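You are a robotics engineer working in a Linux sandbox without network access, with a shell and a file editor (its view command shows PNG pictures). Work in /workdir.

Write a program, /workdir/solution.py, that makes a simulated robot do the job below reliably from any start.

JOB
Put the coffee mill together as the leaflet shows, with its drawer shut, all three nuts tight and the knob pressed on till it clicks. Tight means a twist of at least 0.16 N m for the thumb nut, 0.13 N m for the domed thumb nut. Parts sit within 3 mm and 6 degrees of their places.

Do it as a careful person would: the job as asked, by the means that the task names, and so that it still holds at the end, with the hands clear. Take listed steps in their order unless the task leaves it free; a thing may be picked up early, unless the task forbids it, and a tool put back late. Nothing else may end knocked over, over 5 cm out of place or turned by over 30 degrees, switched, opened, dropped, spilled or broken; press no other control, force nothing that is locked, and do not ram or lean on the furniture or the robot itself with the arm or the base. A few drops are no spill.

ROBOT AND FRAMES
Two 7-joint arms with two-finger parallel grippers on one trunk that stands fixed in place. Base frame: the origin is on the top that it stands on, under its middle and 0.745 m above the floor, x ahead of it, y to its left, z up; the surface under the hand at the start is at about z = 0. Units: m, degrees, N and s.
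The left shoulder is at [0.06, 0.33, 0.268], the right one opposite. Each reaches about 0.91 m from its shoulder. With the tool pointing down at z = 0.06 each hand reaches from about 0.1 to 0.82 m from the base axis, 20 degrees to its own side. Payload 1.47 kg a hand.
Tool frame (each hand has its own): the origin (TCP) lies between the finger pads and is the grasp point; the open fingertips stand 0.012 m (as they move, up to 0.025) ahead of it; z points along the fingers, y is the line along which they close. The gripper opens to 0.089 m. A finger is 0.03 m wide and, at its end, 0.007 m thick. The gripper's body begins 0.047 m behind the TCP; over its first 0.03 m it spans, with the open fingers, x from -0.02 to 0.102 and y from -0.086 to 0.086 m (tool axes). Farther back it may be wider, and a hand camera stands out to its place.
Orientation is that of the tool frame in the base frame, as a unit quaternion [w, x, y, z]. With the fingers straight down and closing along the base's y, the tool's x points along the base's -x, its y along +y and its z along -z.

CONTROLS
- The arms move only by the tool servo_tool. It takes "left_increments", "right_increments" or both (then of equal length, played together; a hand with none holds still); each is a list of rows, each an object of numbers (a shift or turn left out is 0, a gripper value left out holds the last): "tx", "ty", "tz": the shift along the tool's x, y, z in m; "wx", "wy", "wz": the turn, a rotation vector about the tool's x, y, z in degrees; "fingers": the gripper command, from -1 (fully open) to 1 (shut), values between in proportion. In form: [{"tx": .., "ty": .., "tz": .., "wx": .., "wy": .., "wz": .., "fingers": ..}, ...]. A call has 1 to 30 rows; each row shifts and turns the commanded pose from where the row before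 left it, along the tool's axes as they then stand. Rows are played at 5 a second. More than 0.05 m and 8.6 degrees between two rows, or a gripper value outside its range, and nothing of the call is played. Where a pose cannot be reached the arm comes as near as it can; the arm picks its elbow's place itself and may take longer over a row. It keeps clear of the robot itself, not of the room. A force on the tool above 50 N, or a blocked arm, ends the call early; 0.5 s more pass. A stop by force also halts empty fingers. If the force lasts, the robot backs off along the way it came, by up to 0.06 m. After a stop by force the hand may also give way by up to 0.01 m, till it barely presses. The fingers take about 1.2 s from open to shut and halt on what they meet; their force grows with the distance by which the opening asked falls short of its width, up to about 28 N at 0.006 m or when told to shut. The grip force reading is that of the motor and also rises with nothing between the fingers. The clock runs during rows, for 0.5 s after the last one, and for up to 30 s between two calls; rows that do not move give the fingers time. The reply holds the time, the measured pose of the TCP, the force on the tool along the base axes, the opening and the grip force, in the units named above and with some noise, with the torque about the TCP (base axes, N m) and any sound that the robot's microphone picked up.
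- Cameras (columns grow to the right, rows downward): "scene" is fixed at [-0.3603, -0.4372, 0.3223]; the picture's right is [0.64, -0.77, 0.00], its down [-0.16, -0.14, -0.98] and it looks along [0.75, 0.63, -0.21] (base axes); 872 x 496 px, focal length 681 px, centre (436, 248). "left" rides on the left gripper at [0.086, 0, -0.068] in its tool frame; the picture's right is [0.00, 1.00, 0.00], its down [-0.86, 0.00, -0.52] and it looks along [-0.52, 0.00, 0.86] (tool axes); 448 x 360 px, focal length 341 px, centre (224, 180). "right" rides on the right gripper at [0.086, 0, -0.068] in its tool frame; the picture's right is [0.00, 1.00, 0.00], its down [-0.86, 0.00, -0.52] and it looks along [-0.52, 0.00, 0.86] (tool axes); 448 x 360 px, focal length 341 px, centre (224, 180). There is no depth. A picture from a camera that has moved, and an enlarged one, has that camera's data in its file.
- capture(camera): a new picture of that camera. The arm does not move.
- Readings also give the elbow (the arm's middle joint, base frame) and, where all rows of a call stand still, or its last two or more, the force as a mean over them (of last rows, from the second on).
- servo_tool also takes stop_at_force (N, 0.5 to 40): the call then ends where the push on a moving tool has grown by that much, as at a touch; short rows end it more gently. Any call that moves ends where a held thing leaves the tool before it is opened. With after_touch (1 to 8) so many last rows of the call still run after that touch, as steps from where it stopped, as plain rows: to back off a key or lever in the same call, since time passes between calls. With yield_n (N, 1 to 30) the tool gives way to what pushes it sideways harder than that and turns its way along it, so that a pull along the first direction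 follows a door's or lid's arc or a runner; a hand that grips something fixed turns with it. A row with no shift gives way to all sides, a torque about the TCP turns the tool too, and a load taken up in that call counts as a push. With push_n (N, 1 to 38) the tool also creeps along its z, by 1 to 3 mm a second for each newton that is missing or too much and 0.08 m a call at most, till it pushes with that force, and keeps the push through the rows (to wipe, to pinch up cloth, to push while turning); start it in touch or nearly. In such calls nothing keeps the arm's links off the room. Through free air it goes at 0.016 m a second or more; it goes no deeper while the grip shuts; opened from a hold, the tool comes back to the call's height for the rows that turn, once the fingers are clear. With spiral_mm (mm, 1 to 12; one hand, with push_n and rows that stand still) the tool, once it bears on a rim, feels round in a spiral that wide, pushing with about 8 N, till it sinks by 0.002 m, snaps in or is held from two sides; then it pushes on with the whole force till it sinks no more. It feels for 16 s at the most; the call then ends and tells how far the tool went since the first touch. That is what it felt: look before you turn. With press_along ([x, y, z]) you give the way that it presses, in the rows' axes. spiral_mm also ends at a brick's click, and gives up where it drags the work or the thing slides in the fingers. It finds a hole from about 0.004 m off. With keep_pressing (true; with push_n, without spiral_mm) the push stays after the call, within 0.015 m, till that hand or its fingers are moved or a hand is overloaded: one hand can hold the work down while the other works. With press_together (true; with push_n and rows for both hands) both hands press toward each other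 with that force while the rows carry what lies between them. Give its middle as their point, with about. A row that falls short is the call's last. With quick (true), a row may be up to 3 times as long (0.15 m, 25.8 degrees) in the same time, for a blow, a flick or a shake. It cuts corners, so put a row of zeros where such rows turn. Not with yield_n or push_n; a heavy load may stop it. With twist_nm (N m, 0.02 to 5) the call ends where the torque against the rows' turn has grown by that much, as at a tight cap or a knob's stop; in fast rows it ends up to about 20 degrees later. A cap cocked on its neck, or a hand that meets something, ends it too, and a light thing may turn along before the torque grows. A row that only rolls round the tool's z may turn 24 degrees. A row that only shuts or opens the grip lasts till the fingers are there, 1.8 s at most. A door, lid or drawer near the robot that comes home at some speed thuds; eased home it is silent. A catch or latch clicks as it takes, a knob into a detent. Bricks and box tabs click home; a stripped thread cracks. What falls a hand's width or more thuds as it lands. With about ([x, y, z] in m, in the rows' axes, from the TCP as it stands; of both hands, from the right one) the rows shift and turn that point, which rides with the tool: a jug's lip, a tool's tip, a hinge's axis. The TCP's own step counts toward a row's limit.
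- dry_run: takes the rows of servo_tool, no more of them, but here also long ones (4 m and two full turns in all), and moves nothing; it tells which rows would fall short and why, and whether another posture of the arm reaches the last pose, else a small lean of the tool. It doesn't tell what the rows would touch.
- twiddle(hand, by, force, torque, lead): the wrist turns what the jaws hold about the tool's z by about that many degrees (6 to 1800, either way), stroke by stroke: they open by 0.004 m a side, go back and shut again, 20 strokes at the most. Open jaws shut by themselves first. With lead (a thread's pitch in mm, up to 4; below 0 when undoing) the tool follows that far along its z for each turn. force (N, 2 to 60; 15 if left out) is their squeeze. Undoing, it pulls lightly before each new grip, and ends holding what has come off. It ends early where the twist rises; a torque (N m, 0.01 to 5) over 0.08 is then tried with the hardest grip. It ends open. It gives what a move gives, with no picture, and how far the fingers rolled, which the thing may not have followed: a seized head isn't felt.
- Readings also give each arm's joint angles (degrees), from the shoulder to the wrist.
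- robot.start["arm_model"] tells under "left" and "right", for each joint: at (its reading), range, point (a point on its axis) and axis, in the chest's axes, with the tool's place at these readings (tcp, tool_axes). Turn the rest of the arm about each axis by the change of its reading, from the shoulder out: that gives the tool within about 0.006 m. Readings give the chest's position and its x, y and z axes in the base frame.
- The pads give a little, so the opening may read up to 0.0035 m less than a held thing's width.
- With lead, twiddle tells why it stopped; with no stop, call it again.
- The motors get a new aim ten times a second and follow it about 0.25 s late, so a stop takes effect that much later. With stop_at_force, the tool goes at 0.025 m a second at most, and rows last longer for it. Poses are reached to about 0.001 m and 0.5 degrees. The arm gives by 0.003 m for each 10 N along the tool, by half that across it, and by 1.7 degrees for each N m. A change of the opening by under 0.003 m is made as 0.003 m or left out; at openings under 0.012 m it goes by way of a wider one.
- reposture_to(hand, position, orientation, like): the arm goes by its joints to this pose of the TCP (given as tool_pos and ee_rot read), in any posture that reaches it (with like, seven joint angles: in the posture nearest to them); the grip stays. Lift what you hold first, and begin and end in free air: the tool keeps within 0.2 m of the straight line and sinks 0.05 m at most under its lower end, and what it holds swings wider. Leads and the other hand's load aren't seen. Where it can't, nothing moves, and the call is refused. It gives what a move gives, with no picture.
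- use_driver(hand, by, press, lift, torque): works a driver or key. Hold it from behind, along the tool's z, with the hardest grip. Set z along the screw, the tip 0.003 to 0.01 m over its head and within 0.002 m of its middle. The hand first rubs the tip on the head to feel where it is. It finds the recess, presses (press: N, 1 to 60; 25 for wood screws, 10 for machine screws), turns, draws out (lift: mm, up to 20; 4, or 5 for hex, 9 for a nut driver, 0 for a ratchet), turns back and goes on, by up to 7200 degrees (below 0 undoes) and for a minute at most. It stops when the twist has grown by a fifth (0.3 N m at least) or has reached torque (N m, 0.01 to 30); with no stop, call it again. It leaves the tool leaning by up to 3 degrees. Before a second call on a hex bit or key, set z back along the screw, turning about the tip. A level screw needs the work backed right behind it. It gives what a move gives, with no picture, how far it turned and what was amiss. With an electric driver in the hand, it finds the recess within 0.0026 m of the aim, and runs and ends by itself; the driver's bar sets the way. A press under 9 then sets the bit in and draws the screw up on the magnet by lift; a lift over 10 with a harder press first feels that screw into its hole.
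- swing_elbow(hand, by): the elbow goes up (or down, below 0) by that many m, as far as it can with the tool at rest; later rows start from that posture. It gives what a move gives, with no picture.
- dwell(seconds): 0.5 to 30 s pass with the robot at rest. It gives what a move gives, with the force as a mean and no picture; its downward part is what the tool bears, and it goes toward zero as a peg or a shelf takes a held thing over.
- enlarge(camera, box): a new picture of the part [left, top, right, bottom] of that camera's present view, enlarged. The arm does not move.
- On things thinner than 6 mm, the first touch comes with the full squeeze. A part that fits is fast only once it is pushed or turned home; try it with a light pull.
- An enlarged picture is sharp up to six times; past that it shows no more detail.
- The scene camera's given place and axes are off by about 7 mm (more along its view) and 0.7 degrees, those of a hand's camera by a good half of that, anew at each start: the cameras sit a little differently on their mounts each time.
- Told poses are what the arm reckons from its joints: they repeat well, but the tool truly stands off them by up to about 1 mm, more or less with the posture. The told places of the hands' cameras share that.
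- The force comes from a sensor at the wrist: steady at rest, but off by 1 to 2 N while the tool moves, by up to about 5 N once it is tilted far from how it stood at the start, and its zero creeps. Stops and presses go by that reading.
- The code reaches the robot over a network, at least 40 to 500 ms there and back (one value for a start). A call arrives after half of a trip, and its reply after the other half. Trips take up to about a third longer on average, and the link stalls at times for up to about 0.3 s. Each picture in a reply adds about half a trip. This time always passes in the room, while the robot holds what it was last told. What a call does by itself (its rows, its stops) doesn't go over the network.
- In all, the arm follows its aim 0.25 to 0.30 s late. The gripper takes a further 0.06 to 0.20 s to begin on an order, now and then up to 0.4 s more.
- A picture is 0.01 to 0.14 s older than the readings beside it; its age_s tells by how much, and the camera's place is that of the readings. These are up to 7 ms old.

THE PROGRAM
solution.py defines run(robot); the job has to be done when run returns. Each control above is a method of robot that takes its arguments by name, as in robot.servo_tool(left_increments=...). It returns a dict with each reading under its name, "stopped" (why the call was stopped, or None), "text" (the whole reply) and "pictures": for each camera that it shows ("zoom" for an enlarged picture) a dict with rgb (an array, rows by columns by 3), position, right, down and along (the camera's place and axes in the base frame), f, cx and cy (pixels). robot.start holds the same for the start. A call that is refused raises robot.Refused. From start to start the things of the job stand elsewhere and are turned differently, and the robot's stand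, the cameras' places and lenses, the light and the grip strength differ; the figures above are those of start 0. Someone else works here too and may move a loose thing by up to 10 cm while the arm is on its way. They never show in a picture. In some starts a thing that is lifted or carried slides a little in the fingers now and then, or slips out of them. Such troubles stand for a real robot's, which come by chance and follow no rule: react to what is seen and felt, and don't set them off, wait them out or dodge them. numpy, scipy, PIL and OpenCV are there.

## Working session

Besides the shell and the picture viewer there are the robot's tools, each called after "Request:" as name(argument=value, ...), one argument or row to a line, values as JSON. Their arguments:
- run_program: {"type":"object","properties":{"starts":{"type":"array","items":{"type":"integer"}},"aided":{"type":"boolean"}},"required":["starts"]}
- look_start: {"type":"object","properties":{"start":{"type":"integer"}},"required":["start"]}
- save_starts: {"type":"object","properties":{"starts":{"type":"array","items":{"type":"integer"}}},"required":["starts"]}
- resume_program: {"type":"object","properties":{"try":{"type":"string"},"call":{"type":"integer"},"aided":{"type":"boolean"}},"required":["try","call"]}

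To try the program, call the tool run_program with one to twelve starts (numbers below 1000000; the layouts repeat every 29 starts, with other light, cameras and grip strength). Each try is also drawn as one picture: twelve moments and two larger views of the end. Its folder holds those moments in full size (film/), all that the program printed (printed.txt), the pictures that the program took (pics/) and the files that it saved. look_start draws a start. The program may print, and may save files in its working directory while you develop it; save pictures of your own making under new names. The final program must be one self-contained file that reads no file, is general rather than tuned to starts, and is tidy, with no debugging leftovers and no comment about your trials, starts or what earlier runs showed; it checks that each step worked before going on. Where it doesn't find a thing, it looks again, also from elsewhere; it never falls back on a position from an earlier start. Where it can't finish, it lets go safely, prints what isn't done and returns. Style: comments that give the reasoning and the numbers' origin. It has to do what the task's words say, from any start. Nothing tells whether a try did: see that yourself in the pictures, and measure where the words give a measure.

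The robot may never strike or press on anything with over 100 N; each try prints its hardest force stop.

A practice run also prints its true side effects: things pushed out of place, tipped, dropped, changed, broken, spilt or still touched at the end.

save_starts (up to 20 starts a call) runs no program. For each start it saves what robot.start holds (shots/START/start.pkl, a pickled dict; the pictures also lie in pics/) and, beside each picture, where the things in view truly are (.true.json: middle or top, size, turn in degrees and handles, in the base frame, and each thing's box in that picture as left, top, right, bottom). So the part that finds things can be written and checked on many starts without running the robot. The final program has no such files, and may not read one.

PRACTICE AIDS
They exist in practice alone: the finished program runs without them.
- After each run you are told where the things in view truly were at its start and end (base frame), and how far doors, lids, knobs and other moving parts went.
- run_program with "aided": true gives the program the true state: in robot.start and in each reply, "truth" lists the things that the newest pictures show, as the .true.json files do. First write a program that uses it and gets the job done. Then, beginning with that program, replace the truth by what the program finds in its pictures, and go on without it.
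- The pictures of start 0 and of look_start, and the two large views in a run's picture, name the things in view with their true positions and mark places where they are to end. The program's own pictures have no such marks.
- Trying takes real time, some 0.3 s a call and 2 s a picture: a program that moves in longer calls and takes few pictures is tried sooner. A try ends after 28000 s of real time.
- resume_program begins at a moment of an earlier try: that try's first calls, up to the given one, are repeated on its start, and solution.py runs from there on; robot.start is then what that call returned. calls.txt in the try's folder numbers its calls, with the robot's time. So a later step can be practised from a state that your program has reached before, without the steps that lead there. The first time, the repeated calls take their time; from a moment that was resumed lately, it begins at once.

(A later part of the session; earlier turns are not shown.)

```bash
cd /workdir && wc -l src/*.py dev/*.py
```

```text
   267 src/a_geom.py
   121 src/b_parts.py
   280 src/c_vision.py
   280 src/d_hand.py
   320 src/e_find.py
   212 src/f_grip.py
   538 src/g_work.py
   571 src/h_job.py
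    11 dev/build.py
    39 dev/collect1.py
   184 dev/dv.py
    46 dev/ex.py
    27 dev/ex_reach.py
    12 dev/full.py
    27 dev/lint.py
   150 dev/mock.py
  3085 total
```

```bash
cd /workdir && cat src/a_geom.py src/b_parts.py
```

```text
import bisect
import collections
import contextlib
import functools
import heapq
import itertools

import cv2
import numpy as np
from scipy import ndimage
from scipy.spatial import ConvexHull, KDTree
from scipy.spatial.transform import Rotation

# ---------------------------------------------------------------------------------------------
# Poses are 4 x 4 matrices.  Lengths are in mm and angles in degrees, except in calls to the robot.
# ---------------------------------------------------------------------------------------------
X, Y, Z = np.eye(3)
norm = np.linalg.norm


def unit(v):
    return v / np.maximum(norm(v, axis=-1, keepdims=True), 1e-9)


def shift(x=0.0, y=0.0, z=0.0):
    pose = np.eye(4)
    pose[:3, 3] = (x, y, z) if np.isscalar(x) else x
    return pose


def turn(axis, degrees=1.0):
    pose = np.eye(4)
    pose[:3, :3] = Rotation.from_rotvec(np.asarray(axis, float) * degrees, degrees=True).as_matrix()
    return pose


def inv(pose):
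    return np.linalg.inv(pose)


def apply(pose, points):
    return np.asarray(points, float) @ pose[:3, :3].T + pose[:3, 3]


def rotvec(pose):
    return Rotation.from_matrix(pose[:3, :3]).as_rotvec(degrees=True)


def angle(a, b):
    return float(np.degrees(np.arccos(np.clip(unit(a) @ unit(b), -1, 1))))


def heading(v):
    return float(np.degrees(np.arctan2(v[1], v[0])))


def wrap(degrees, period=360.0):
    return (degrees + period / 2) % period - period / 2


def spun(pose, about, by):
    """The pose turned by the rotation vector `by` (base axes) round the point `about`."""
    return shift(about) @ turn(by) @ shift(-np.asarray(about)) @ pose


def swing(a, b):
    """The rotation vector of the shortest turn from direction a to direction b."""
    axis = np.cross(a, b)
    return (unit(axis) if norm(axis) > 1e-6 else unit(np.cross(a, [0.6, 0.8, 0.1]))) * angle(a, b)


def lattice(step, *spans):
    """Shifts on a grid; each span is (from, to) along x, y and z."""
    return np.stack(np.meshgrid(*(np.arange(a, b + 0.01, step) for a, b in spans)), -1).reshape(-1, 3)


# ---------------------------------------------------------------------------------------------
# Shapes: turned and extruded pieces.  A shape knows its edges (for finding it in pictures) and
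# the distance from any point to it (for what hides what, and for keeping clear).
# ---------------------------------------------------------------------------------------------
def polygon_distance(corners, u, v):
    """Signed distance from the points (u, v) to a polygon, below 0 inside."""
    square, inside = np.full(u.shape, np.inf), np.zeros(u.shape, bool)
    for a, b in zip(corners, np.roll(corners, -1, 0)):
        (du, dv), pu, pv = b - a, u - a[0], v - a[1]
        t = np.clip((pu * du + pv * dv) / (du * du + dv * dv), 0, 1)
        square = np.minimum(square, (pu - t * du) ** 2 + (pv - t * dv) ** 2)
        if dv:
            inside ^= ((a[1] > v) != (b[1] > v)) & (pu < pv * du / dv)
    return np.where(inside, -1, 1) * np.sqrt(square)


class Piece:
    """A polygon that is turned round z (given as r, z) or drawn out along z (given as x, y)."""

    def __init__(self, corners, heights=None, at=np.eye(4), hole=False, stuff=""):
        corners = np.array(corners, float)
        u, v = corners.T
        self.corners = corners if u @ np.roll(v, -1) > v @ np.roll(u, -1) else corners[::-1]
        self.heights, self.at, self.hole, self.stuff = heights, at, hole, stuff

    def distance(self, points):
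        x, y, z = apply(inv(self.at), points).T
        if self.heights is None:
            # The side that lies on the axis is no surface, so it is moved out of the way.
            corners = self.corners - np.outer(self.corners[:, 0] == 0, [50, 0])
            return polygon_distance(corners, np.hypot(x, y), z)
        across = polygon_distance(self.corners, x, y)
        along = np.maximum(self.heights[0] - z, z - self.heights[1])
        outside = np.hypot(np.maximum(across, 0), np.maximum(along, 0))
        return outside + np.minimum(np.maximum(across, along), 0)

    def lines(self):
        """The mesh's lines, each as: start, end and the normals of the two faces that meet there."""
        a, b = self.corners, np.roll(self.corners, -1, 0)
        out = unit((b - a)[:, ::-1] * [1, -1])
        lines = []
        for p, q, n, before in zip(a, b, out, np.roll(out, 1, 0)):
            if self.heights is not None:
                low, high = self.heights
                side = [*n, 0]
                lines += [([*p, low], [*q, low], side, -Z), ([*p, high], [*q, high], side, Z),
                          ([*p, low], [*p, high], side, [*before, 0])]
                continue
            step = np.pi / 24
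            for t in np.arange(48) * step:
                def at(rz, dt):
                    return [rz[0] * np.cos(t + dt * step), rz[0] * np.sin(t + dt * step), rz[1]]
                if p[0] > 0:
                    lines.append((at(p, 0), at(p, 1), at(n, 0.5), at(before, 0.5)))
                if abs(n[0]) > 0.05 and p[0] + q[0] > 0:
                    lines.append((at(p, 0), at(q, 0), at(n, 0.5), at(n, -0.5)))
        lines = np.array(lines, float) @ self.at[:3, :3].T
        lines[:, :2] += self.at[:3, 3]
        lines[:, 2:] *= -1 if self.hole else 1
        return lines


def lathe(*profile, **more):
    return Piece(profile, **more)


def rod(radius, low, high, **more):
    return lathe((0, low), (radius, low), (radius, high), (0, high), **more)


def box(x0, x1, y0, y1, z0, z1, **more):
    return Piece([(x0, y0), (x1, y0), (x1, y1), (x0, y1)], (z0, z1), **more)


class Shape:
    MARGIN = 8.0

    def __init__(self, *pieces, cell=0.5, period=360):
        """`period` is the turn round z after which it looks the same again, or 0 for a round shape."""
        self.pieces, self.cell, self.period = pieces, cell, period
        lines = np.concatenate([piece.lines() for piece in pieces])
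        length = norm(lines[:, 1] - lines[:, 0], axis=1)
        count = np.ceil(length / (2.5 * cell)).astype(int)
        share = np.concatenate([(np.arange(n) + 0.5) / n for n in count])[:, None]
        start, end, first, second = np.repeat(lines, count, 0).transpose(1, 0, 2)
        points = start + share * (end - start)
        outward = unit(first + second)
        # Lines that are buried in another piece, or where two pieces lie flush, are no edges.
        keep = (self.exact(points + 0.3 * outward) > 0.05) & (np.abs(self.exact(points)) < 0.25)
        keep &= np.minimum(self.exact(points + 0.3 * first), self.exact(points + 0.3 * second)) > -0.25
        self.points, self.along, self.outward = points[keep], unit(end - start)[keep], outward[keep]
        self.first, self.second = first[keep], second[keep]
        self.length = np.repeat(length / count, count)[keep]
        self.crease = (self.first * self.second).sum(1) < 0.8
        self.low, self.high = self.points.min(0), self.points.max(0)
        self.middle, self.radius = (self.low + self.high) / 2, norm(self.high - self.low) / 2
        self.field = None
        self.skin, self.facing, self.stuff = self.surface(max(2.5, 3 * cell))

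    def surface(self, spacing):
        """Evenly spread points on the faces, with their normals and what they are made of."""
        axes = [np.linspace(a, b, int((b - a) / spacing) + 2) for a, b in zip(self.low - 0.1, self.high + 0.1)]
        points = np.stack(np.meshgrid(*axes), -1).reshape(-1, 3)
        points = points[np.abs(self.exact(points)) < 0.55 * spacing]
        points = np.random.default_rng(0).permutation(points)  # so that any part of the list is a fair sample
        for _ in range(2):
            d = self.exact(points)
            normals = unit(np.stack([self.exact(points + 0.05 * e) - d for e in (X, Y, Z)], 1))
            points = points - d[:, None] * normals
        solid = [piece for piece in self.pieces if not piece.hole]
        nearest = np.argmin([piece.distance(points) for piece in solid], axis=0)
        return points, normals, np.array([piece.stuff for piece in solid])[nearest]

    def exact(self, points):
        distance = np.full(len(points), np.inf)
        for piece in self.pieces:
            d = piece.distance(points)
            distance = np.maximum(distance, -d) if piece.hole else np.minimum(distance, d)
        return distance

    def distance(self, points):
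        """As exact(), but read from a table that is made at the first use."""
        origin = self.low - self.MARGIN
        if self.field is None:
            xs, ys, zs = (np.arange(a, b + self.MARGIN, self.cell) for a, b in zip(origin, self.high))
            plane = np.stack(np.meshgrid(0, ys, zs, indexing="ij"), -1).reshape(-1, 3)
            slices = [self.exact(plane + x * X).astype(np.float32) for x in xs]
            self.field = np.reshape(slices, (len(xs), len(ys), len(zs)))
        index = np.rint((points - origin) / self.cell).astype(int)
        held = np.clip(index, 0, np.array(self.field.shape) - 1)
        beyond = np.sqrt(((index - held) ** 2).sum(-1)) * self.cell
        return self.field[held[..., 0], held[..., 1], held[..., 2]] + beyond

    def hides(self, points, eye):
        """Which points (in the shape's frame) are hidden from the eye by this shape."""
        ray = unit(eye - points)
        nearest = ((self.middle - points) * ray).sum(1)
        todo = np.flatnonzero(norm(points + nearest[:, None] * ray - self.middle, axis=1) < self.radius)
        depth = np.maximum(nearest - self.radius, self.cell)
        hidden = np.zeros(len(points), bool)
        while len(todo):
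            d = self.distance(points[todo] + depth[todo, None] * ray[todo])
            hidden[todo] = d < -0.3 * self.cell
            depth[todo] += np.maximum(d, 2 * self.cell)
            todo = todo[~hidden[todo] & (depth[todo] < nearest[todo] + self.radius)]
        return hidden

    def edges(self, eye, most):
        """Evenly spread points (as indices) on the outlines and creases that the eye sees."""
        ray = eye - self.points
        a, b = (ray * self.first).sum(1) > 0, (ray * self.second).sum(1) > 0
        index = np.flatnonzero((a != b) | (self.crease & a))
        seen = norm(np.cross(unit(ray[index]), self.along[index]), axis=1) * self.length[index]
        run = np.cumsum(seen)
        index = np.unique(index[np.searchsorted(run, (np.arange(most) + 0.5) / most * run[-1])])
        return index[~self.hides(self.points[index] + 0.6 * self.cell * self.outward[index], eye)]


class Vast(Shape):
    distance = Shape.exact  # too large for a table of distances


def gap(points, solids, most=20.0):
    """How far the points keep from the table and from the solids (shape, pose), up to `most`."""
    least = min(most, points[:, 2].min())
    low, high = points.min(0), points.max(0)
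    for shape, pose in solids:
        middle = apply(pose, shape.middle)
        if least < 0 or norm(middle - np.clip(middle, low, high)) > shape.radius + least:
            continue
        local = (points - pose[:3, 3]) @ pose[:3, :3]
        local = local[(np.abs(local - shape.middle) < shape.high - shape.middle + least).all(1)]
        if len(local):
            rough = shape.distance(local)
            if rough.min() < least + shape.cell:
                least = min(least, shape.exact(local[np.argsort(rough)[:60]]).min())
    return least


def gap_bounds(poses, points, solids, most=5.0):
    """For each pose, a distance that gap() can't exceed.  This is quick with few points."""
    poses = np.array(poses)
    points = points @ poses[:, :3, :3].transpose(0, 2, 1) + poses[:, None, :3, 3]
    least, low, high = np.minimum(points[..., 2].min(1), most), points.min(1), points.max(1)
    for shape, pose in solids:
        middle = apply(pose, shape.middle)
        near = np.flatnonzero((norm(middle - np.clip(middle, low, high), axis=1) < shape.radius + most) & (least > 0))
        local = (points[near] - pose[:3, 3]) @ pose[:3, :3]
        which, index = np.nonzero((np.abs(local - shape.middle) < shape.high - shape.middle + most).all(-1))
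        np.minimum.at(least, near[which], shape.distance(local[which, index]) + 0.5 * shape.cell)
    return least
# ---------------------------------------------------------------------------------------------
# The kit, measured on enlarged pictures.  Each part has its origin under it, on the axis of the
# mill, and stands as it will in the mill, whose x points from the drawer to the back.
# ---------------------------------------------------------------------------------------------
POST_Y, POST_TOP = 55.0, 142.0
CASE_HALF, CASE_TOP, PLINTH_TOP = 64.0, 80.0, 12.0
CRANK_ARM = 80.0
BOARD_TOP = 10.0


def segment(radius, chord):
    t = np.linspace(-1, 1, 28) * np.arccos(chord / radius)
    return radius * np.c_[np.cos(t), np.sin(t)]


def rounded(half, low, high, radius):
    t = np.radians([0, 30, 60, 90, 90, 120, 150, 180, 180, 210, 240, 270, 270, 300, 330, 360])
    middles = [(half - radius, high - radius), (radius - half, high - radius),
               (radius - half, low + radius), (half - radius, low + radius)]
    return np.repeat(middles, 4, 0) + radius * np.c_[np.cos(t), np.sin(t)]


def pin(radius, low, high, **more):
    return lathe((0, low), (radius, low), (radius, high - 1), (radius - 1, high), (0, high), **more)


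# The plinth's edges are rounded by 3 mm; the box that has the same outline from above is a little smaller.
CASE = Shape(
    box(-89.6, 73.6, -73.6, 73.6, 1.4, 10.6, stuff="grey"),
    box(-63.7, 63.7, -63.7, 63.7, PLINTH_TOP, 79.7, stuff="brown"), box(-63.8, 32, -30.3, 30.3, 11.9, 47.7, hole=True),
    lathe((0, 79.8), (25, 79.8), (23.4, 78.3), (23.4, 66.3), (5.6, 66.3), (4, 65), (4, 58), (0, 58), hole=True),
    *(pin(2.9, 79.7, POST_TOP, at=shift(y=y), stuff="grey") for y in (-POST_Y, POST_Y)), cell=1.5)
DRAWER = Shape(
    box(0, 93.3, -28, 28, 0, 34.2, stuff="wood"), box(0, 89.1, -24, 24, 4.4, 34.25, hole=True),
    box(0, 93.35, -24, 24, 31.1, 34.25, hole=True), box(-6.3, 0, -33.8, 33.8, 0.4, 38.5, stuff="brown"),
    lathe((0, 0), (4, 0), (4, 8.8), (7, 8.8), (8, 9.8), (8, 16), (6.5, 17.5), (0, 17.5),
          at=shift(-6.3, 0, 21.4) @ turn(Y, -90), stuff="brass"), cell=1.0)
SQUARE = Shape(box(-3.3, 3.3, -3.3, 3.3, 89.8, 101.3, stuff="grey"), pin(2.5, 101.3, 112, stuff="grey"), cell=0.25)
SPINDLE = Shape(
    lathe((0, 0), (3, 0), (4, 1), (4, 13.7), (15.5, 13.7), (15.5, 17.5), (7.7, 37.5), (4.9, 37.5), (4.9, 89.8),
          (0, 89.8), stuff="grey"), *SQUARE.pieces, period=0)
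RING = Shape(lathe((19.4, 0), (22, 0), (23, 1), (23, 27), (22, 28), (19.4, 28), stuff="grey"), period=0)
HOPPER = Shape(lathe((23.6, 0), (27, 0), (27, 14), (46, 30.7), (46, 42), (43.5, 42), (43.5, 32.6), (23.6, 14.7),
                     stuff="copper"), cell=0.8, period=0)
BRIDGE = Shape(box(-11, 11, -67, 67, 0, 7.8, stuff="grey"), rod(5.6, -0.05, 7.85, hole=True),
               *(rod(3.7, -0.05, 7.85, hole=True, at=shift(y=y)) for y in (-POST_Y, POST_Y)), period=180)
NUT = Shape(lathe((4.1, 0), (6.8, 0), (6.8, 4), (11.4, 4), (11.4, 14), (4.1, 14), (3.2, 13.1), (3.2, 0.9),
                  stuff="brass"), cell=0.4, period=0)
LID = Shape(
    Piece(segment(46.7, 11.9), (7.2, 10.5), stuff="brown"), Piece(segment(41.6, 12.6), (0, 7.2), stuff="wood"),
    lathe((0, 10.5), (4.9, 10.5), (4.9, 14.8), (5.9, 14.8), (6.9, 15.8), (6.9, 25), (6.3, 26.4), (4.9, 27), (0, 27),
          at=shift(26.7), stuff="brass"))
WHEEL = Shape(lathe((6.4, 0), (16.4, 0), (16.4, 11.8), (6.4, 11.8), (5.5, 10.9), (5.5, 0.9), stuff="grey"), cell=0.4, period=0)
CRANK = Shape(
    rod(11, 0, 11, stuff="red"), box(0, CRANK_ARM, -5.8, 5.8, 3.8, 10.9, stuff="red"),
    rod(8, 0, 11, at=shift(CRANK_ARM), stuff="red"), pin(2.9, 11, 23, at=shift(CRANK_ARM), stuff="grey"),
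    box(-3.9, 3.9, -3.9, 3.9, -0.05, 11.05, hole=True))
DOME = Shape(lathe((3.5, 0), (10.4, 0), (10.4, 12), (9, 12), (8, 16), (4.9, 19.5), (0, 20.8), (0, 12), (2.7, 12),
                   (2.7, 0.8), stuff="grey"), cell=0.4, period=0)
KNOB = Shape(lathe((4.4, 0), (7.5, 0), (7.5, 2.9), (13, 14), (13.6, 19.7), (13.3, 28), (10.8, 33), (5.3, 35.5),
                   (0, 36), (0, 13), (3.3, 13), (3.3, 1), stuff="ebony"), cell=0.4, period=0)

# What stands round about: two boards that the parts come on, one with a holder and one with two
# battens, and the leaflet, which leans back.
BOARD = Shape(box(-135, 135, -120, 120, 0, BOARD_TOP, stuff="wood"), cell=2.0)
HOLDER = Shape(lathe((4.5, 10), (19.8, 10), (19.8, 26), (4.5, 26), at=shift(75, -65), stuff="wood"))
BATTENS = Shape(*(box(10, 50, y - 4, y + 4, 10, 18, stuff="wood") for y in (-30, 30)))
LEAFLET = Shape(box(0, 3, -210, 210, 3, 300, at=turn(Y, 27.3), stuff="grey"), cell=3.0)
WALL = Vast(box(0, 90, -1500, 1500, 0, 900), cell=30.0)
LEAFLET_DEPTH = 190.0  # from its foot to the end of its strut, which stands at the wall

# ---------------------------------------------------------------------------------------------
# The hand, in the tool frame: the sizes given with the robot, and the rest from pictures that
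# one hand took of the other.  A finger has its origin at the middle of its pad's tip.
# ---------------------------------------------------------------------------------------------
FULL_OPEN = 88.8
CAMERA = shift(86.6, 0, -68.2) @ turn(Y, -31.14) @ turn(Z, 90)
EDGEWISE = turn(X, 90) @ turn(Y, 90)  # for outlines given as (y, z) and drawn out along x
FLATWISE = turn(X, 90)                # for outlines given as (x, z) and drawn out along y
PAD_END = 2.2                         # the rubber ends that far short of the nominal fingertip
BACKING = box(-8.3, 8.3, 7, 13.9, -44, -12.7)
TIP = Shape(Piece(rounded(14.9, -39.6, -PAD_END, 2.8), (-2, -0.15), at=FLATWISE),
            Piece(rounded(16.3, -41, -2.1, 1.5), (-7, -2), at=FLATWISE), BACKING, cell=0.6)
FINGER = Shape(
    Piece(rounded(16, -41, 0, 2), (-7, 0), at=FLATWISE), BACKING, box(-13, 13, 4, 17, -58, -39),
    Piece([(8, -44), (14, -38), (32, -56), (50, -60), (50, -80), (8, -80)], (-8, 8), at=EDGEWISE), cell=1.0)
PALM = Shape(
    Piece([(-20, -46), (26, -46), (37, -150), (-37, -150)], (-52, 52), at=FLATWISE),
    box(-54, -28, -22, 22, -119, -79), box(68, 106, -14, 14, -94, -60),
    Piece([(30, -130), (30, -112), (75, -80), (85, -92)], (-7, 7), at=FLATWISE),
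    rod(50, -290, -150), cell=3.0)


def tip_ahead(opening):
    """The fingers hang on links of 55 mm, so their tips come forward as they shut (12 to 25 mm)."""
    return 12.0 + np.sqrt(55.0 ** 2 - (opening / 2 - 9) ** 2) - 42.05


def fingers(tool, opening):
    return [(FINGER, tool @ turn(Z, side) @ shift(0, opening / 2, tip_ahead(opening))) for side in (0, 180)]


@functools.lru_cache(maxsize=64)
def hull(opening):
    """Points on the hand.  The palm is known less well than the fingers, so it is taken 3 mm larger."""
    finger = np.vstack([FINGER.points[::2], FINGER.skin[::3]])
    front = lattice(4, (-18, 24), (-50, 50), (-43, -43))  # so dense that the spindle can't pass between
    palm = np.vstack([front, PALM.skin + 3 * PALM.facing, PALM.points[::2] + 3 * PALM.outward[::2]])
    return np.vstack([palm, *(apply(pose, finger) for _, pose in fingers(np.eye(4), opening))])


@functools.lru_cache(maxsize=64)
def sketch(opening):
    """A few of the hand's points: its outermost ones and a sample of the rest."""
    points = hull(opening)
    return np.vstack([points[ConvexHull(points).vertices[::2]], points[::25]])


# The robot's own foot plate, mast and arm bases.
FOOT = Shape(box(-60, 100, -45, 45, 0, 100), rod(40, 0, 420), cell=4.0)
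ARM_BASE = Shape(rod(66, 0, 330), cell=4.0)
```

```bash
cd /workdir && cat src/c_vision.py
```

```text
# ---------------------------------------------------------------------------------------------
# Pictures, and fitting a shape's edges to them.
# ---------------------------------------------------------------------------------------------
# Log colour (brightness, red less green, green less blue) as measured against the table's wood,
# which takes out the light and the camera's cast: the mean, then the spread.  Glare draws every
# colour toward grey, hence the paler entries; shade deepens the case's brown.
COLOURS = (("wood", (-0.2, 0.0, 0.0), (0.5, 0.04, 0.06)),
           ("grey", (-0.2, -0.19, -0.27), (0.8, 0.06, 0.08)), ("grey", (-0.4, -0.08, -0.15), (0.4, 0.04, 0.05)),
           ("brown", (-0.55, 0.19, 0.0), (0.45, 0.06, 0.1)), ("brown", (-0.15, 0.05, -0.15), (0.3, 0.06, 0.05)),
           ("brown", (-1.45, 0.33, 0.3), (0.3, 0.08, 0.1)),
           ("brass", (-0.3, 0.04, 0.48), (0.5, 0.08, 0.16)),
           ("copper", (-0.6, 0.34, 0.22), (0.4, 0.08, 0.08)),
           ("red", (-0.5, 0.58, -0.17), (0.5, 0.18, 0.09)),
           ("ebony", (-1.2, 0.07, -0.08), (0.25, 0.08, 0.08)))
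STUFFS = list(dict.fromkeys(name for name, _, _ in COLOURS))


def log_colour(rgb):
    r, g, b = cv2.split(np.log(cv2.GaussianBlur(rgb.astype(np.float32), (0, 0), 1.0) + 10))
    return np.dstack([(r + g + b) / 3, r - g, g - b])


def wood_colour(pictures):
    """Most of what the survey shows is wood, apart from the fingers in the lowest third."""
    return np.median(np.concatenate([log_colour(p.rgb)[:220:4, ::4].reshape(-1, 3) for p in pictures]), axis=0)


def told_pose(told):
    pose = shift(np.array(told["position"]) * 1000.0)
    pose[:3, :3] = Rotation.from_matrix(np.column_stack([told["right"], told["down"], told["along"]])).as_matrix()
    return pose


class Picture:
    FAINT = 0.02  # the least step in log colour per pixel that counts as an edge, above the grain

    def __init__(self, told, tool, mount, blockers=(), wood=None):
        self.rgb, self.f, self.wood = told["rgb"], float(told["f"]), wood
        self.centre = np.array([told["cx"], told["cy"]], float) - 0.5
        self.size = np.array(self.rgb.shape[1::-1])
        self.told, self.tool, self.blockers = told_pose(told), tool, list(blockers)
        self.set_mount(mount)
        self.fields = {}

    def set_mount(self, mount):
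        """`mount` is where the camera truly sits, in the frame of its told place."""
        self.pose = self.told @ mount
        self.eye = self.pose[:3, 3]

    def project(self, points):
        p = (np.asarray(points, float) - self.eye) @ self.pose[:3, :3]
        return p[..., :2] * (self.f / np.maximum(p[..., 2:], 1.0)) + self.centre

    def scale(self, point):
        """Pixels per mm at that point."""
        return self.f / max((point - self.eye) @ self.pose[:3, 2], 1.0)

    def hidden(self, points, blockers=()):
        hidden = np.zeros(len(points), bool)
        for shape, pose in (*self.blockers, *blockers):
            back, index = inv(pose), np.flatnonzero(~hidden)
            hidden[index] = shape.hides(apply(back, points[index]), apply(back, self.eye))
        return hidden

    def shows(self, points, blockers=()):
        pixels = self.project(points)
        seen = ((pixels > 2) & (pixels < self.size - 3)).all(1)
        seen[seen] = ~self.hidden(points[seen], blockers)
        return seen

    def edge_field(self):
        """Squared colour gradient as two channels with the angle doubled, so that its sign drops out.

        Logarithms make it independent of the light; hue steps count extra because shadows have none.
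        """
        if "edge" not in self.fields:
            r, g, b = cv2.split(np.log(self.rgb.astype(np.float32) + 14))
            total = 0
            for channel, blur in (((r + g + b) / 3, 0.8), (1.6 * (r - g), 1.2), (1.2 * (g - b), 1.2)):
                smooth = cv2.GaussianBlur(channel, (0, 0), blur)
                du, dv = (cv2.Scharr(smooth, -1, *order, scale=1 / 32) for order in ((1, 0), (0, 1)))
                total = total + np.dstack([du * du - dv * dv, 2 * du * dv])
            self.fields["edge"] = total
        return self.fields["edge"]

    def stuff_at(self, points):
        """For each point, how likely its pixel shows each of the STUFFS."""
        if "stuff" not in self.fields:
            colour = log_colour(self.rgb) - self.wood
            # Each picture has its own exposure, so brightness is taken against the wood in it.
            wooden = np.abs(colour[..., 1:]).max(-1) < 0.07
            colour[..., 0] -= np.median(colour[wooden, 0]) if wooden.mean() > 0.05 else 0
            odds = np.zeros(colour.shape[:2] + (len(STUFFS),), np.float32)
            for name, mean, spread in COLOURS:
                off = (colour - np.float32(mean)) / np.float32(spread)
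                odds[..., STUFFS.index(name)] += np.exp(-0.5 * (off * off).sum(-1))
            self.fields["stuff"] = np.uint8(255 * odds / (odds.sum(-1, keepdims=True) + 0.003))
        u, v = np.clip(np.rint(self.project(points)), 0, self.size - 1).astype(int).T
        return self.fields["stuff"][v, u] / 255

    def edge_maps(self, spread):
        """For eight directions, how clear an edge lies within `spread` pixels, less the clutter round it."""
        if spread not in self.fields:
            field, maps = self.edge_field(), []
            disc = cv2.getStructuringElement(cv2.MORPH_ELLIPSE, (2 * spread - 1,) * 2)
            for t in np.arange(8) * np.pi / 4:
                along = np.maximum(field @ np.float32([np.cos(t), np.sin(t)]), 0)
                clear = along / (np.hypot(*cv2.split(field)) + self.FAINT ** 2)
                near = cv2.GaussianBlur(cv2.dilate(clear ** 2, disc), (0, 0), 0.5 * spread)
                maps.append(100 * (near - 0.7 * cv2.blur(near, (10 * spread + 1,) * 2)))
            self.fields[spread] = np.int8(maps)
        return self.fields[spread]


def sample(image, pixels):
    pixels = np.asarray(pixels, np.float32)
    flat = np.clip(pixels.reshape(-1, pixels.shape[-2], 2), -9, 9999)
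    values = cv2.remap(image, flat, None, cv2.INTER_LINEAR)
    return values.reshape(pixels.shape[:-1] + image.shape[2:])


def outline(shape, pose, picture, most, blockers=()):
    """A shape's edge points that the picture shows: in space, as pixels, and the edges' normals."""
    index = shape.edges(apply(inv(pose), picture.eye), most)
    points = apply(pose, shape.points[index])
    seen = picture.shows(points + 0.5 * shape.outward[index] @ pose[:3, :3].T, blockers)
    points, along = points[seen], shape.along[index[seen]] @ pose[:3, :3].T
    pixels = picture.project(points)
    return points, pixels, unit(picture.project(points + 0.1 * along) - pixels)[:, ::-1] * [1, -1]


def match(shape, pose, picture, reach, most=400, blockers=()):
    """Looks across each of the shape's edges for an edge in the picture, up to `reach` mm away.

    Gives the points, the direction in space in which each was sought, how far off the picture's
    edge lies (mm) and how clear it is (0 to 1).
    """
    points, pixels, normal = outline(shape, pose, picture, most, blockers)
    if len(points) < 5:
        return np.zeros((0, 3)), np.zeros((0, 3)), np.zeros(0), np.zeros(0)
    scale = picture.f / ((points - picture.eye) @ picture.pose[:3, 2])
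    span = max(reach * np.median(scale), 2.5)
    steps = np.arange(-np.ceil(span) - 1, np.ceil(span) + 1.1, 0.5)
    line = pixels[:, None] + steps[:, None] * normal[:, None]
    side = normal[:, None, ::-1] * [1.5, -1.5]
    field = sum(sample(picture.edge_field(), line + k * side) for k in (-1, 0, 1)) / 3
    u, v = normal.T[:, :, None]
    strength = np.sqrt(np.maximum(field[..., 0] * (u * u - v * v) + field[..., 1] * 2 * u * v, 0))
    before, here, after = strength[:, :-2], strength[:, 1:-1], strength[:, 2:]
    clear = here ** 2 / (here ** 2 + picture.FAINT ** 2) * ((here >= before) & (here > after))
    merit = clear * here ** 0.3 * np.exp(-(steps[1:-1] / span) ** 2)
    best = np.arange(len(points)), merit.argmax(1)
    bend = np.minimum(before[best] - 2 * here[best] + after[best], -1e-9)
    offset = steps[1:-1][best[1]] + 0.25 * np.clip((before[best] - after[best]) / bend, -2, 2)
    axes = picture.pose[:3, :3]
    slant = ((pixels - picture.centre) * normal).sum(1) / picture.f
    return points, normal @ axes[:, :2].T - np.outer(slant, axes[:, 2]), offset / scale, clear[best]


def solve(rows, offsets, weights, prior, pull, tolerance):
    """Least squares in which offsets well beyond `tolerance` lose their say."""
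    step = np.zeros(rows.shape[1])
    for k in (2.0, 1.4, 1.0, 1.0):
        w = weights / (1 + ((offsets - rows @ step) / (k * tolerance)) ** 2) ** 2
        step = np.linalg.solve(rows.T @ (rows * w[:, None]) + prior, rows.T @ (w * offsets) + pull)
    return step


def motion_rows(points, directions, about):
    """How far each point moves along its direction per mm of shift and per degree of turn."""
    return np.hstack([directions, np.radians(np.cross(points - about, directions))])


def fit(shape, pose, pictures, reaches=(3, 2, 1.2, 0.8, 0.6), slack=None, blockers=(), axes=np.eye(3)):
    """Moves the shape till its edges lie on the pictures' edges.

    `slack` says how far (mm and degrees, in `axes`) it may be expected to lie from the given pose.
    """
    first = pose
    scaled = np.kron(np.eye(2), axes) / np.array(slack or (10, 10, 10, 20, 20, 20), float)
    prior = scaled @ scaled.T
    for reach in reaches:
        middle = apply(pose, shape.middle)
        found = [match(shape, pose, p, reach, 300, blockers) for p in pictures]
        points, directions, offsets, clear = map(np.concatenate, zip(*found))
        if len(points) < 10:
            break
        back = np.r_[apply(first, shape.middle) - middle, rotvec(first @ inv(pose))]
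        # Neighbouring points err alike, so each counts as a measurement good to twice the reach.
        step = solve(motion_rows(points, directions, middle), offsets, clear / (2 * reach) ** 2,
                     prior, prior @ back, 0.4 * reach)
        pose = shift(step[:3]) @ spun(pose, middle, step[3:])
    return pose


def agreement(shape, pose, pictures, blockers=(), within=0.4):
    """The share of the shape's edges that the pictures bear out."""
    marks = []
    for picture in pictures:
        _, _, offsets, clear = match(shape, pose, picture, 1.5 * within, 300, blockers)
        limit = max(within, 1.0 / picture.scale(apply(pose, shape.middle)))
        marks.append(clear * np.exp(-0.5 * (offsets / limit) ** 2))
    marks = np.concatenate(marks)
    return float(marks.sum() / max(len(marks), 30))


def scan(shape, pose, shifts, pictures, within, blockers=(), most=60):
    """For each shift of the pose, how well the pictures have edges within so many mm of the shape's."""
    total, count = np.zeros(len(shifts)), np.zeros(len(shifts))
    for picture in pictures:
        index = shape.edges(apply(inv(pose), picture.eye), most)
        points = apply(pose, shape.points[index])
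        free = ~picture.hidden(points, blockers)
        points, along = points[free], shape.along[index[free]] @ pose[:3, :3].T
        du, dv = (picture.project(points + 0.1 * along) - picture.project(points)).T
        layer = np.rint(np.arctan2(du, -dv) / (np.pi / 8)).astype(np.int32) % 8
        axes, (width, height) = picture.pose[:3, :3], picture.size
        x, y, z = np.float32((points - picture.eye) @ axes).T[:, None] + np.float32(shifts @ axes).T[:, :, None]
        scale = np.float32(picture.f) / np.maximum(z, 1)
        u, v = (np.int32(w * scale + np.float32(c + 0.5)) for w, c in zip((x, y), picture.centre))
        inside = (u > 1) & (u < width - 2) & (v > 1) & (v < height - 2)
        depth = max(norm(apply(pose, shape.middle) - picture.eye), 1.0)
        maps = picture.edge_maps(max(1, int(round(within * picture.f / depth))))
        total += (maps.take((layer * height + v) * width + u, mode="clip") * inside).sum(1)
        count += inside.sum(1)
    # The half view added below keeps a pose from winning by a few points at a picture's border.
    return total / 100 / (count + most / 2)


def rough_mount(tips):
    """Where a hand's camera sits to a millimetre or two, from pictures of its fingers (pose, picture)."""
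    mount = np.eye(4)
    for step, span in ((1.5, 15), (0.7, 3)):
        shifts = lattice(step, *[(-span, span)] * 3)
        merit = 0
        for pose, picture in tips:
            picture.set_mount(mount)
            merit += scan(TIP, pose, -shifts @ picture.pose[:3, :3].T, [picture], 0.7 * step)
        mount = mount @ shift(shifts[merit.argmax()])
    return mount


def calibrate(mount, case, of_case, tips):
    """Refines the mount: views of the case from all round pin down its axes, the fingers its place."""
    # The case stands flat on the table; the mount is off by some 4 mm and 0.4 degrees.
    prior = np.diag(1 / np.array([10, 10, 0.05, 0.05, 0.05, 5, 6, 6, 6, 0.5, 0.5, 0.5]) ** 2)
    first = case = shift(*case[:2, 3]) @ turn(Z, heading(case[:, 0]))
    for reach in (6, 4, 3, 2, 1.5, 1.2, 1, 0.8):
        rows, offsets, weights = [], [], []
        middle = apply(case, CASE.middle)
        for shape, pose, picture in [(CASE, case, p) for p in of_case] + [(TIP, *tip) for tip in tips]:
            picture.set_mount(mount)
            axes = picture.pose[:3, :3]
            points, directions, offset, clear = match(shape, pose, picture, min(reach, 6 if shape is CASE else 1), 500)
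            rows.append(np.hstack([motion_rows(points, directions, middle) * (shape is CASE),
                                   -motion_rows((points - picture.eye) @ axes, directions @ axes, 0)]))
            offsets.append(offset)
            weights.append(clear / (2 * reach) ** 2)
        back = np.r_[apply(first, CASE.middle) - middle, rotvec(first @ inv(case)), -mount[:3, 3], -rotvec(mount)]
        step = solve(*map(np.concatenate, (rows, offsets, weights)), prior, prior @ back, 0.4 * reach)
        case = shift(step[:3]) @ spun(case, middle, step[3:6])
        mount = mount @ shift(step[6:9]) @ turn(step[9:])
    for picture in of_case:
        picture.set_mount(mount)
    return case, mount


def colour_match(shape, pose, pictures, blockers=()):
    """The share of the shape's faces that the pictures show in the right colour.  Wood proves nothing."""
    index = np.flatnonzero(shape.stuff != "wood")[:400]
    normals = shape.facing[index] @ pose[:3, :3].T
    points = apply(pose, shape.skin[index]) + shape.cell * normals
    stuff = np.array([STUFFS.index(name) for name in shape.stuff[index]])
    right = total = 0.0
    for picture in pictures:
        weight = np.maximum((unit(picture.eye - points) * normals).sum(1), 0)
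        weight *= picture.shows(points, [(shape, pose), *blockers])
        right += weight @ picture.stuff_at(points)[np.arange(len(points)), stuff]
        total += weight.sum()
    return right / max(total, 1.0)
```

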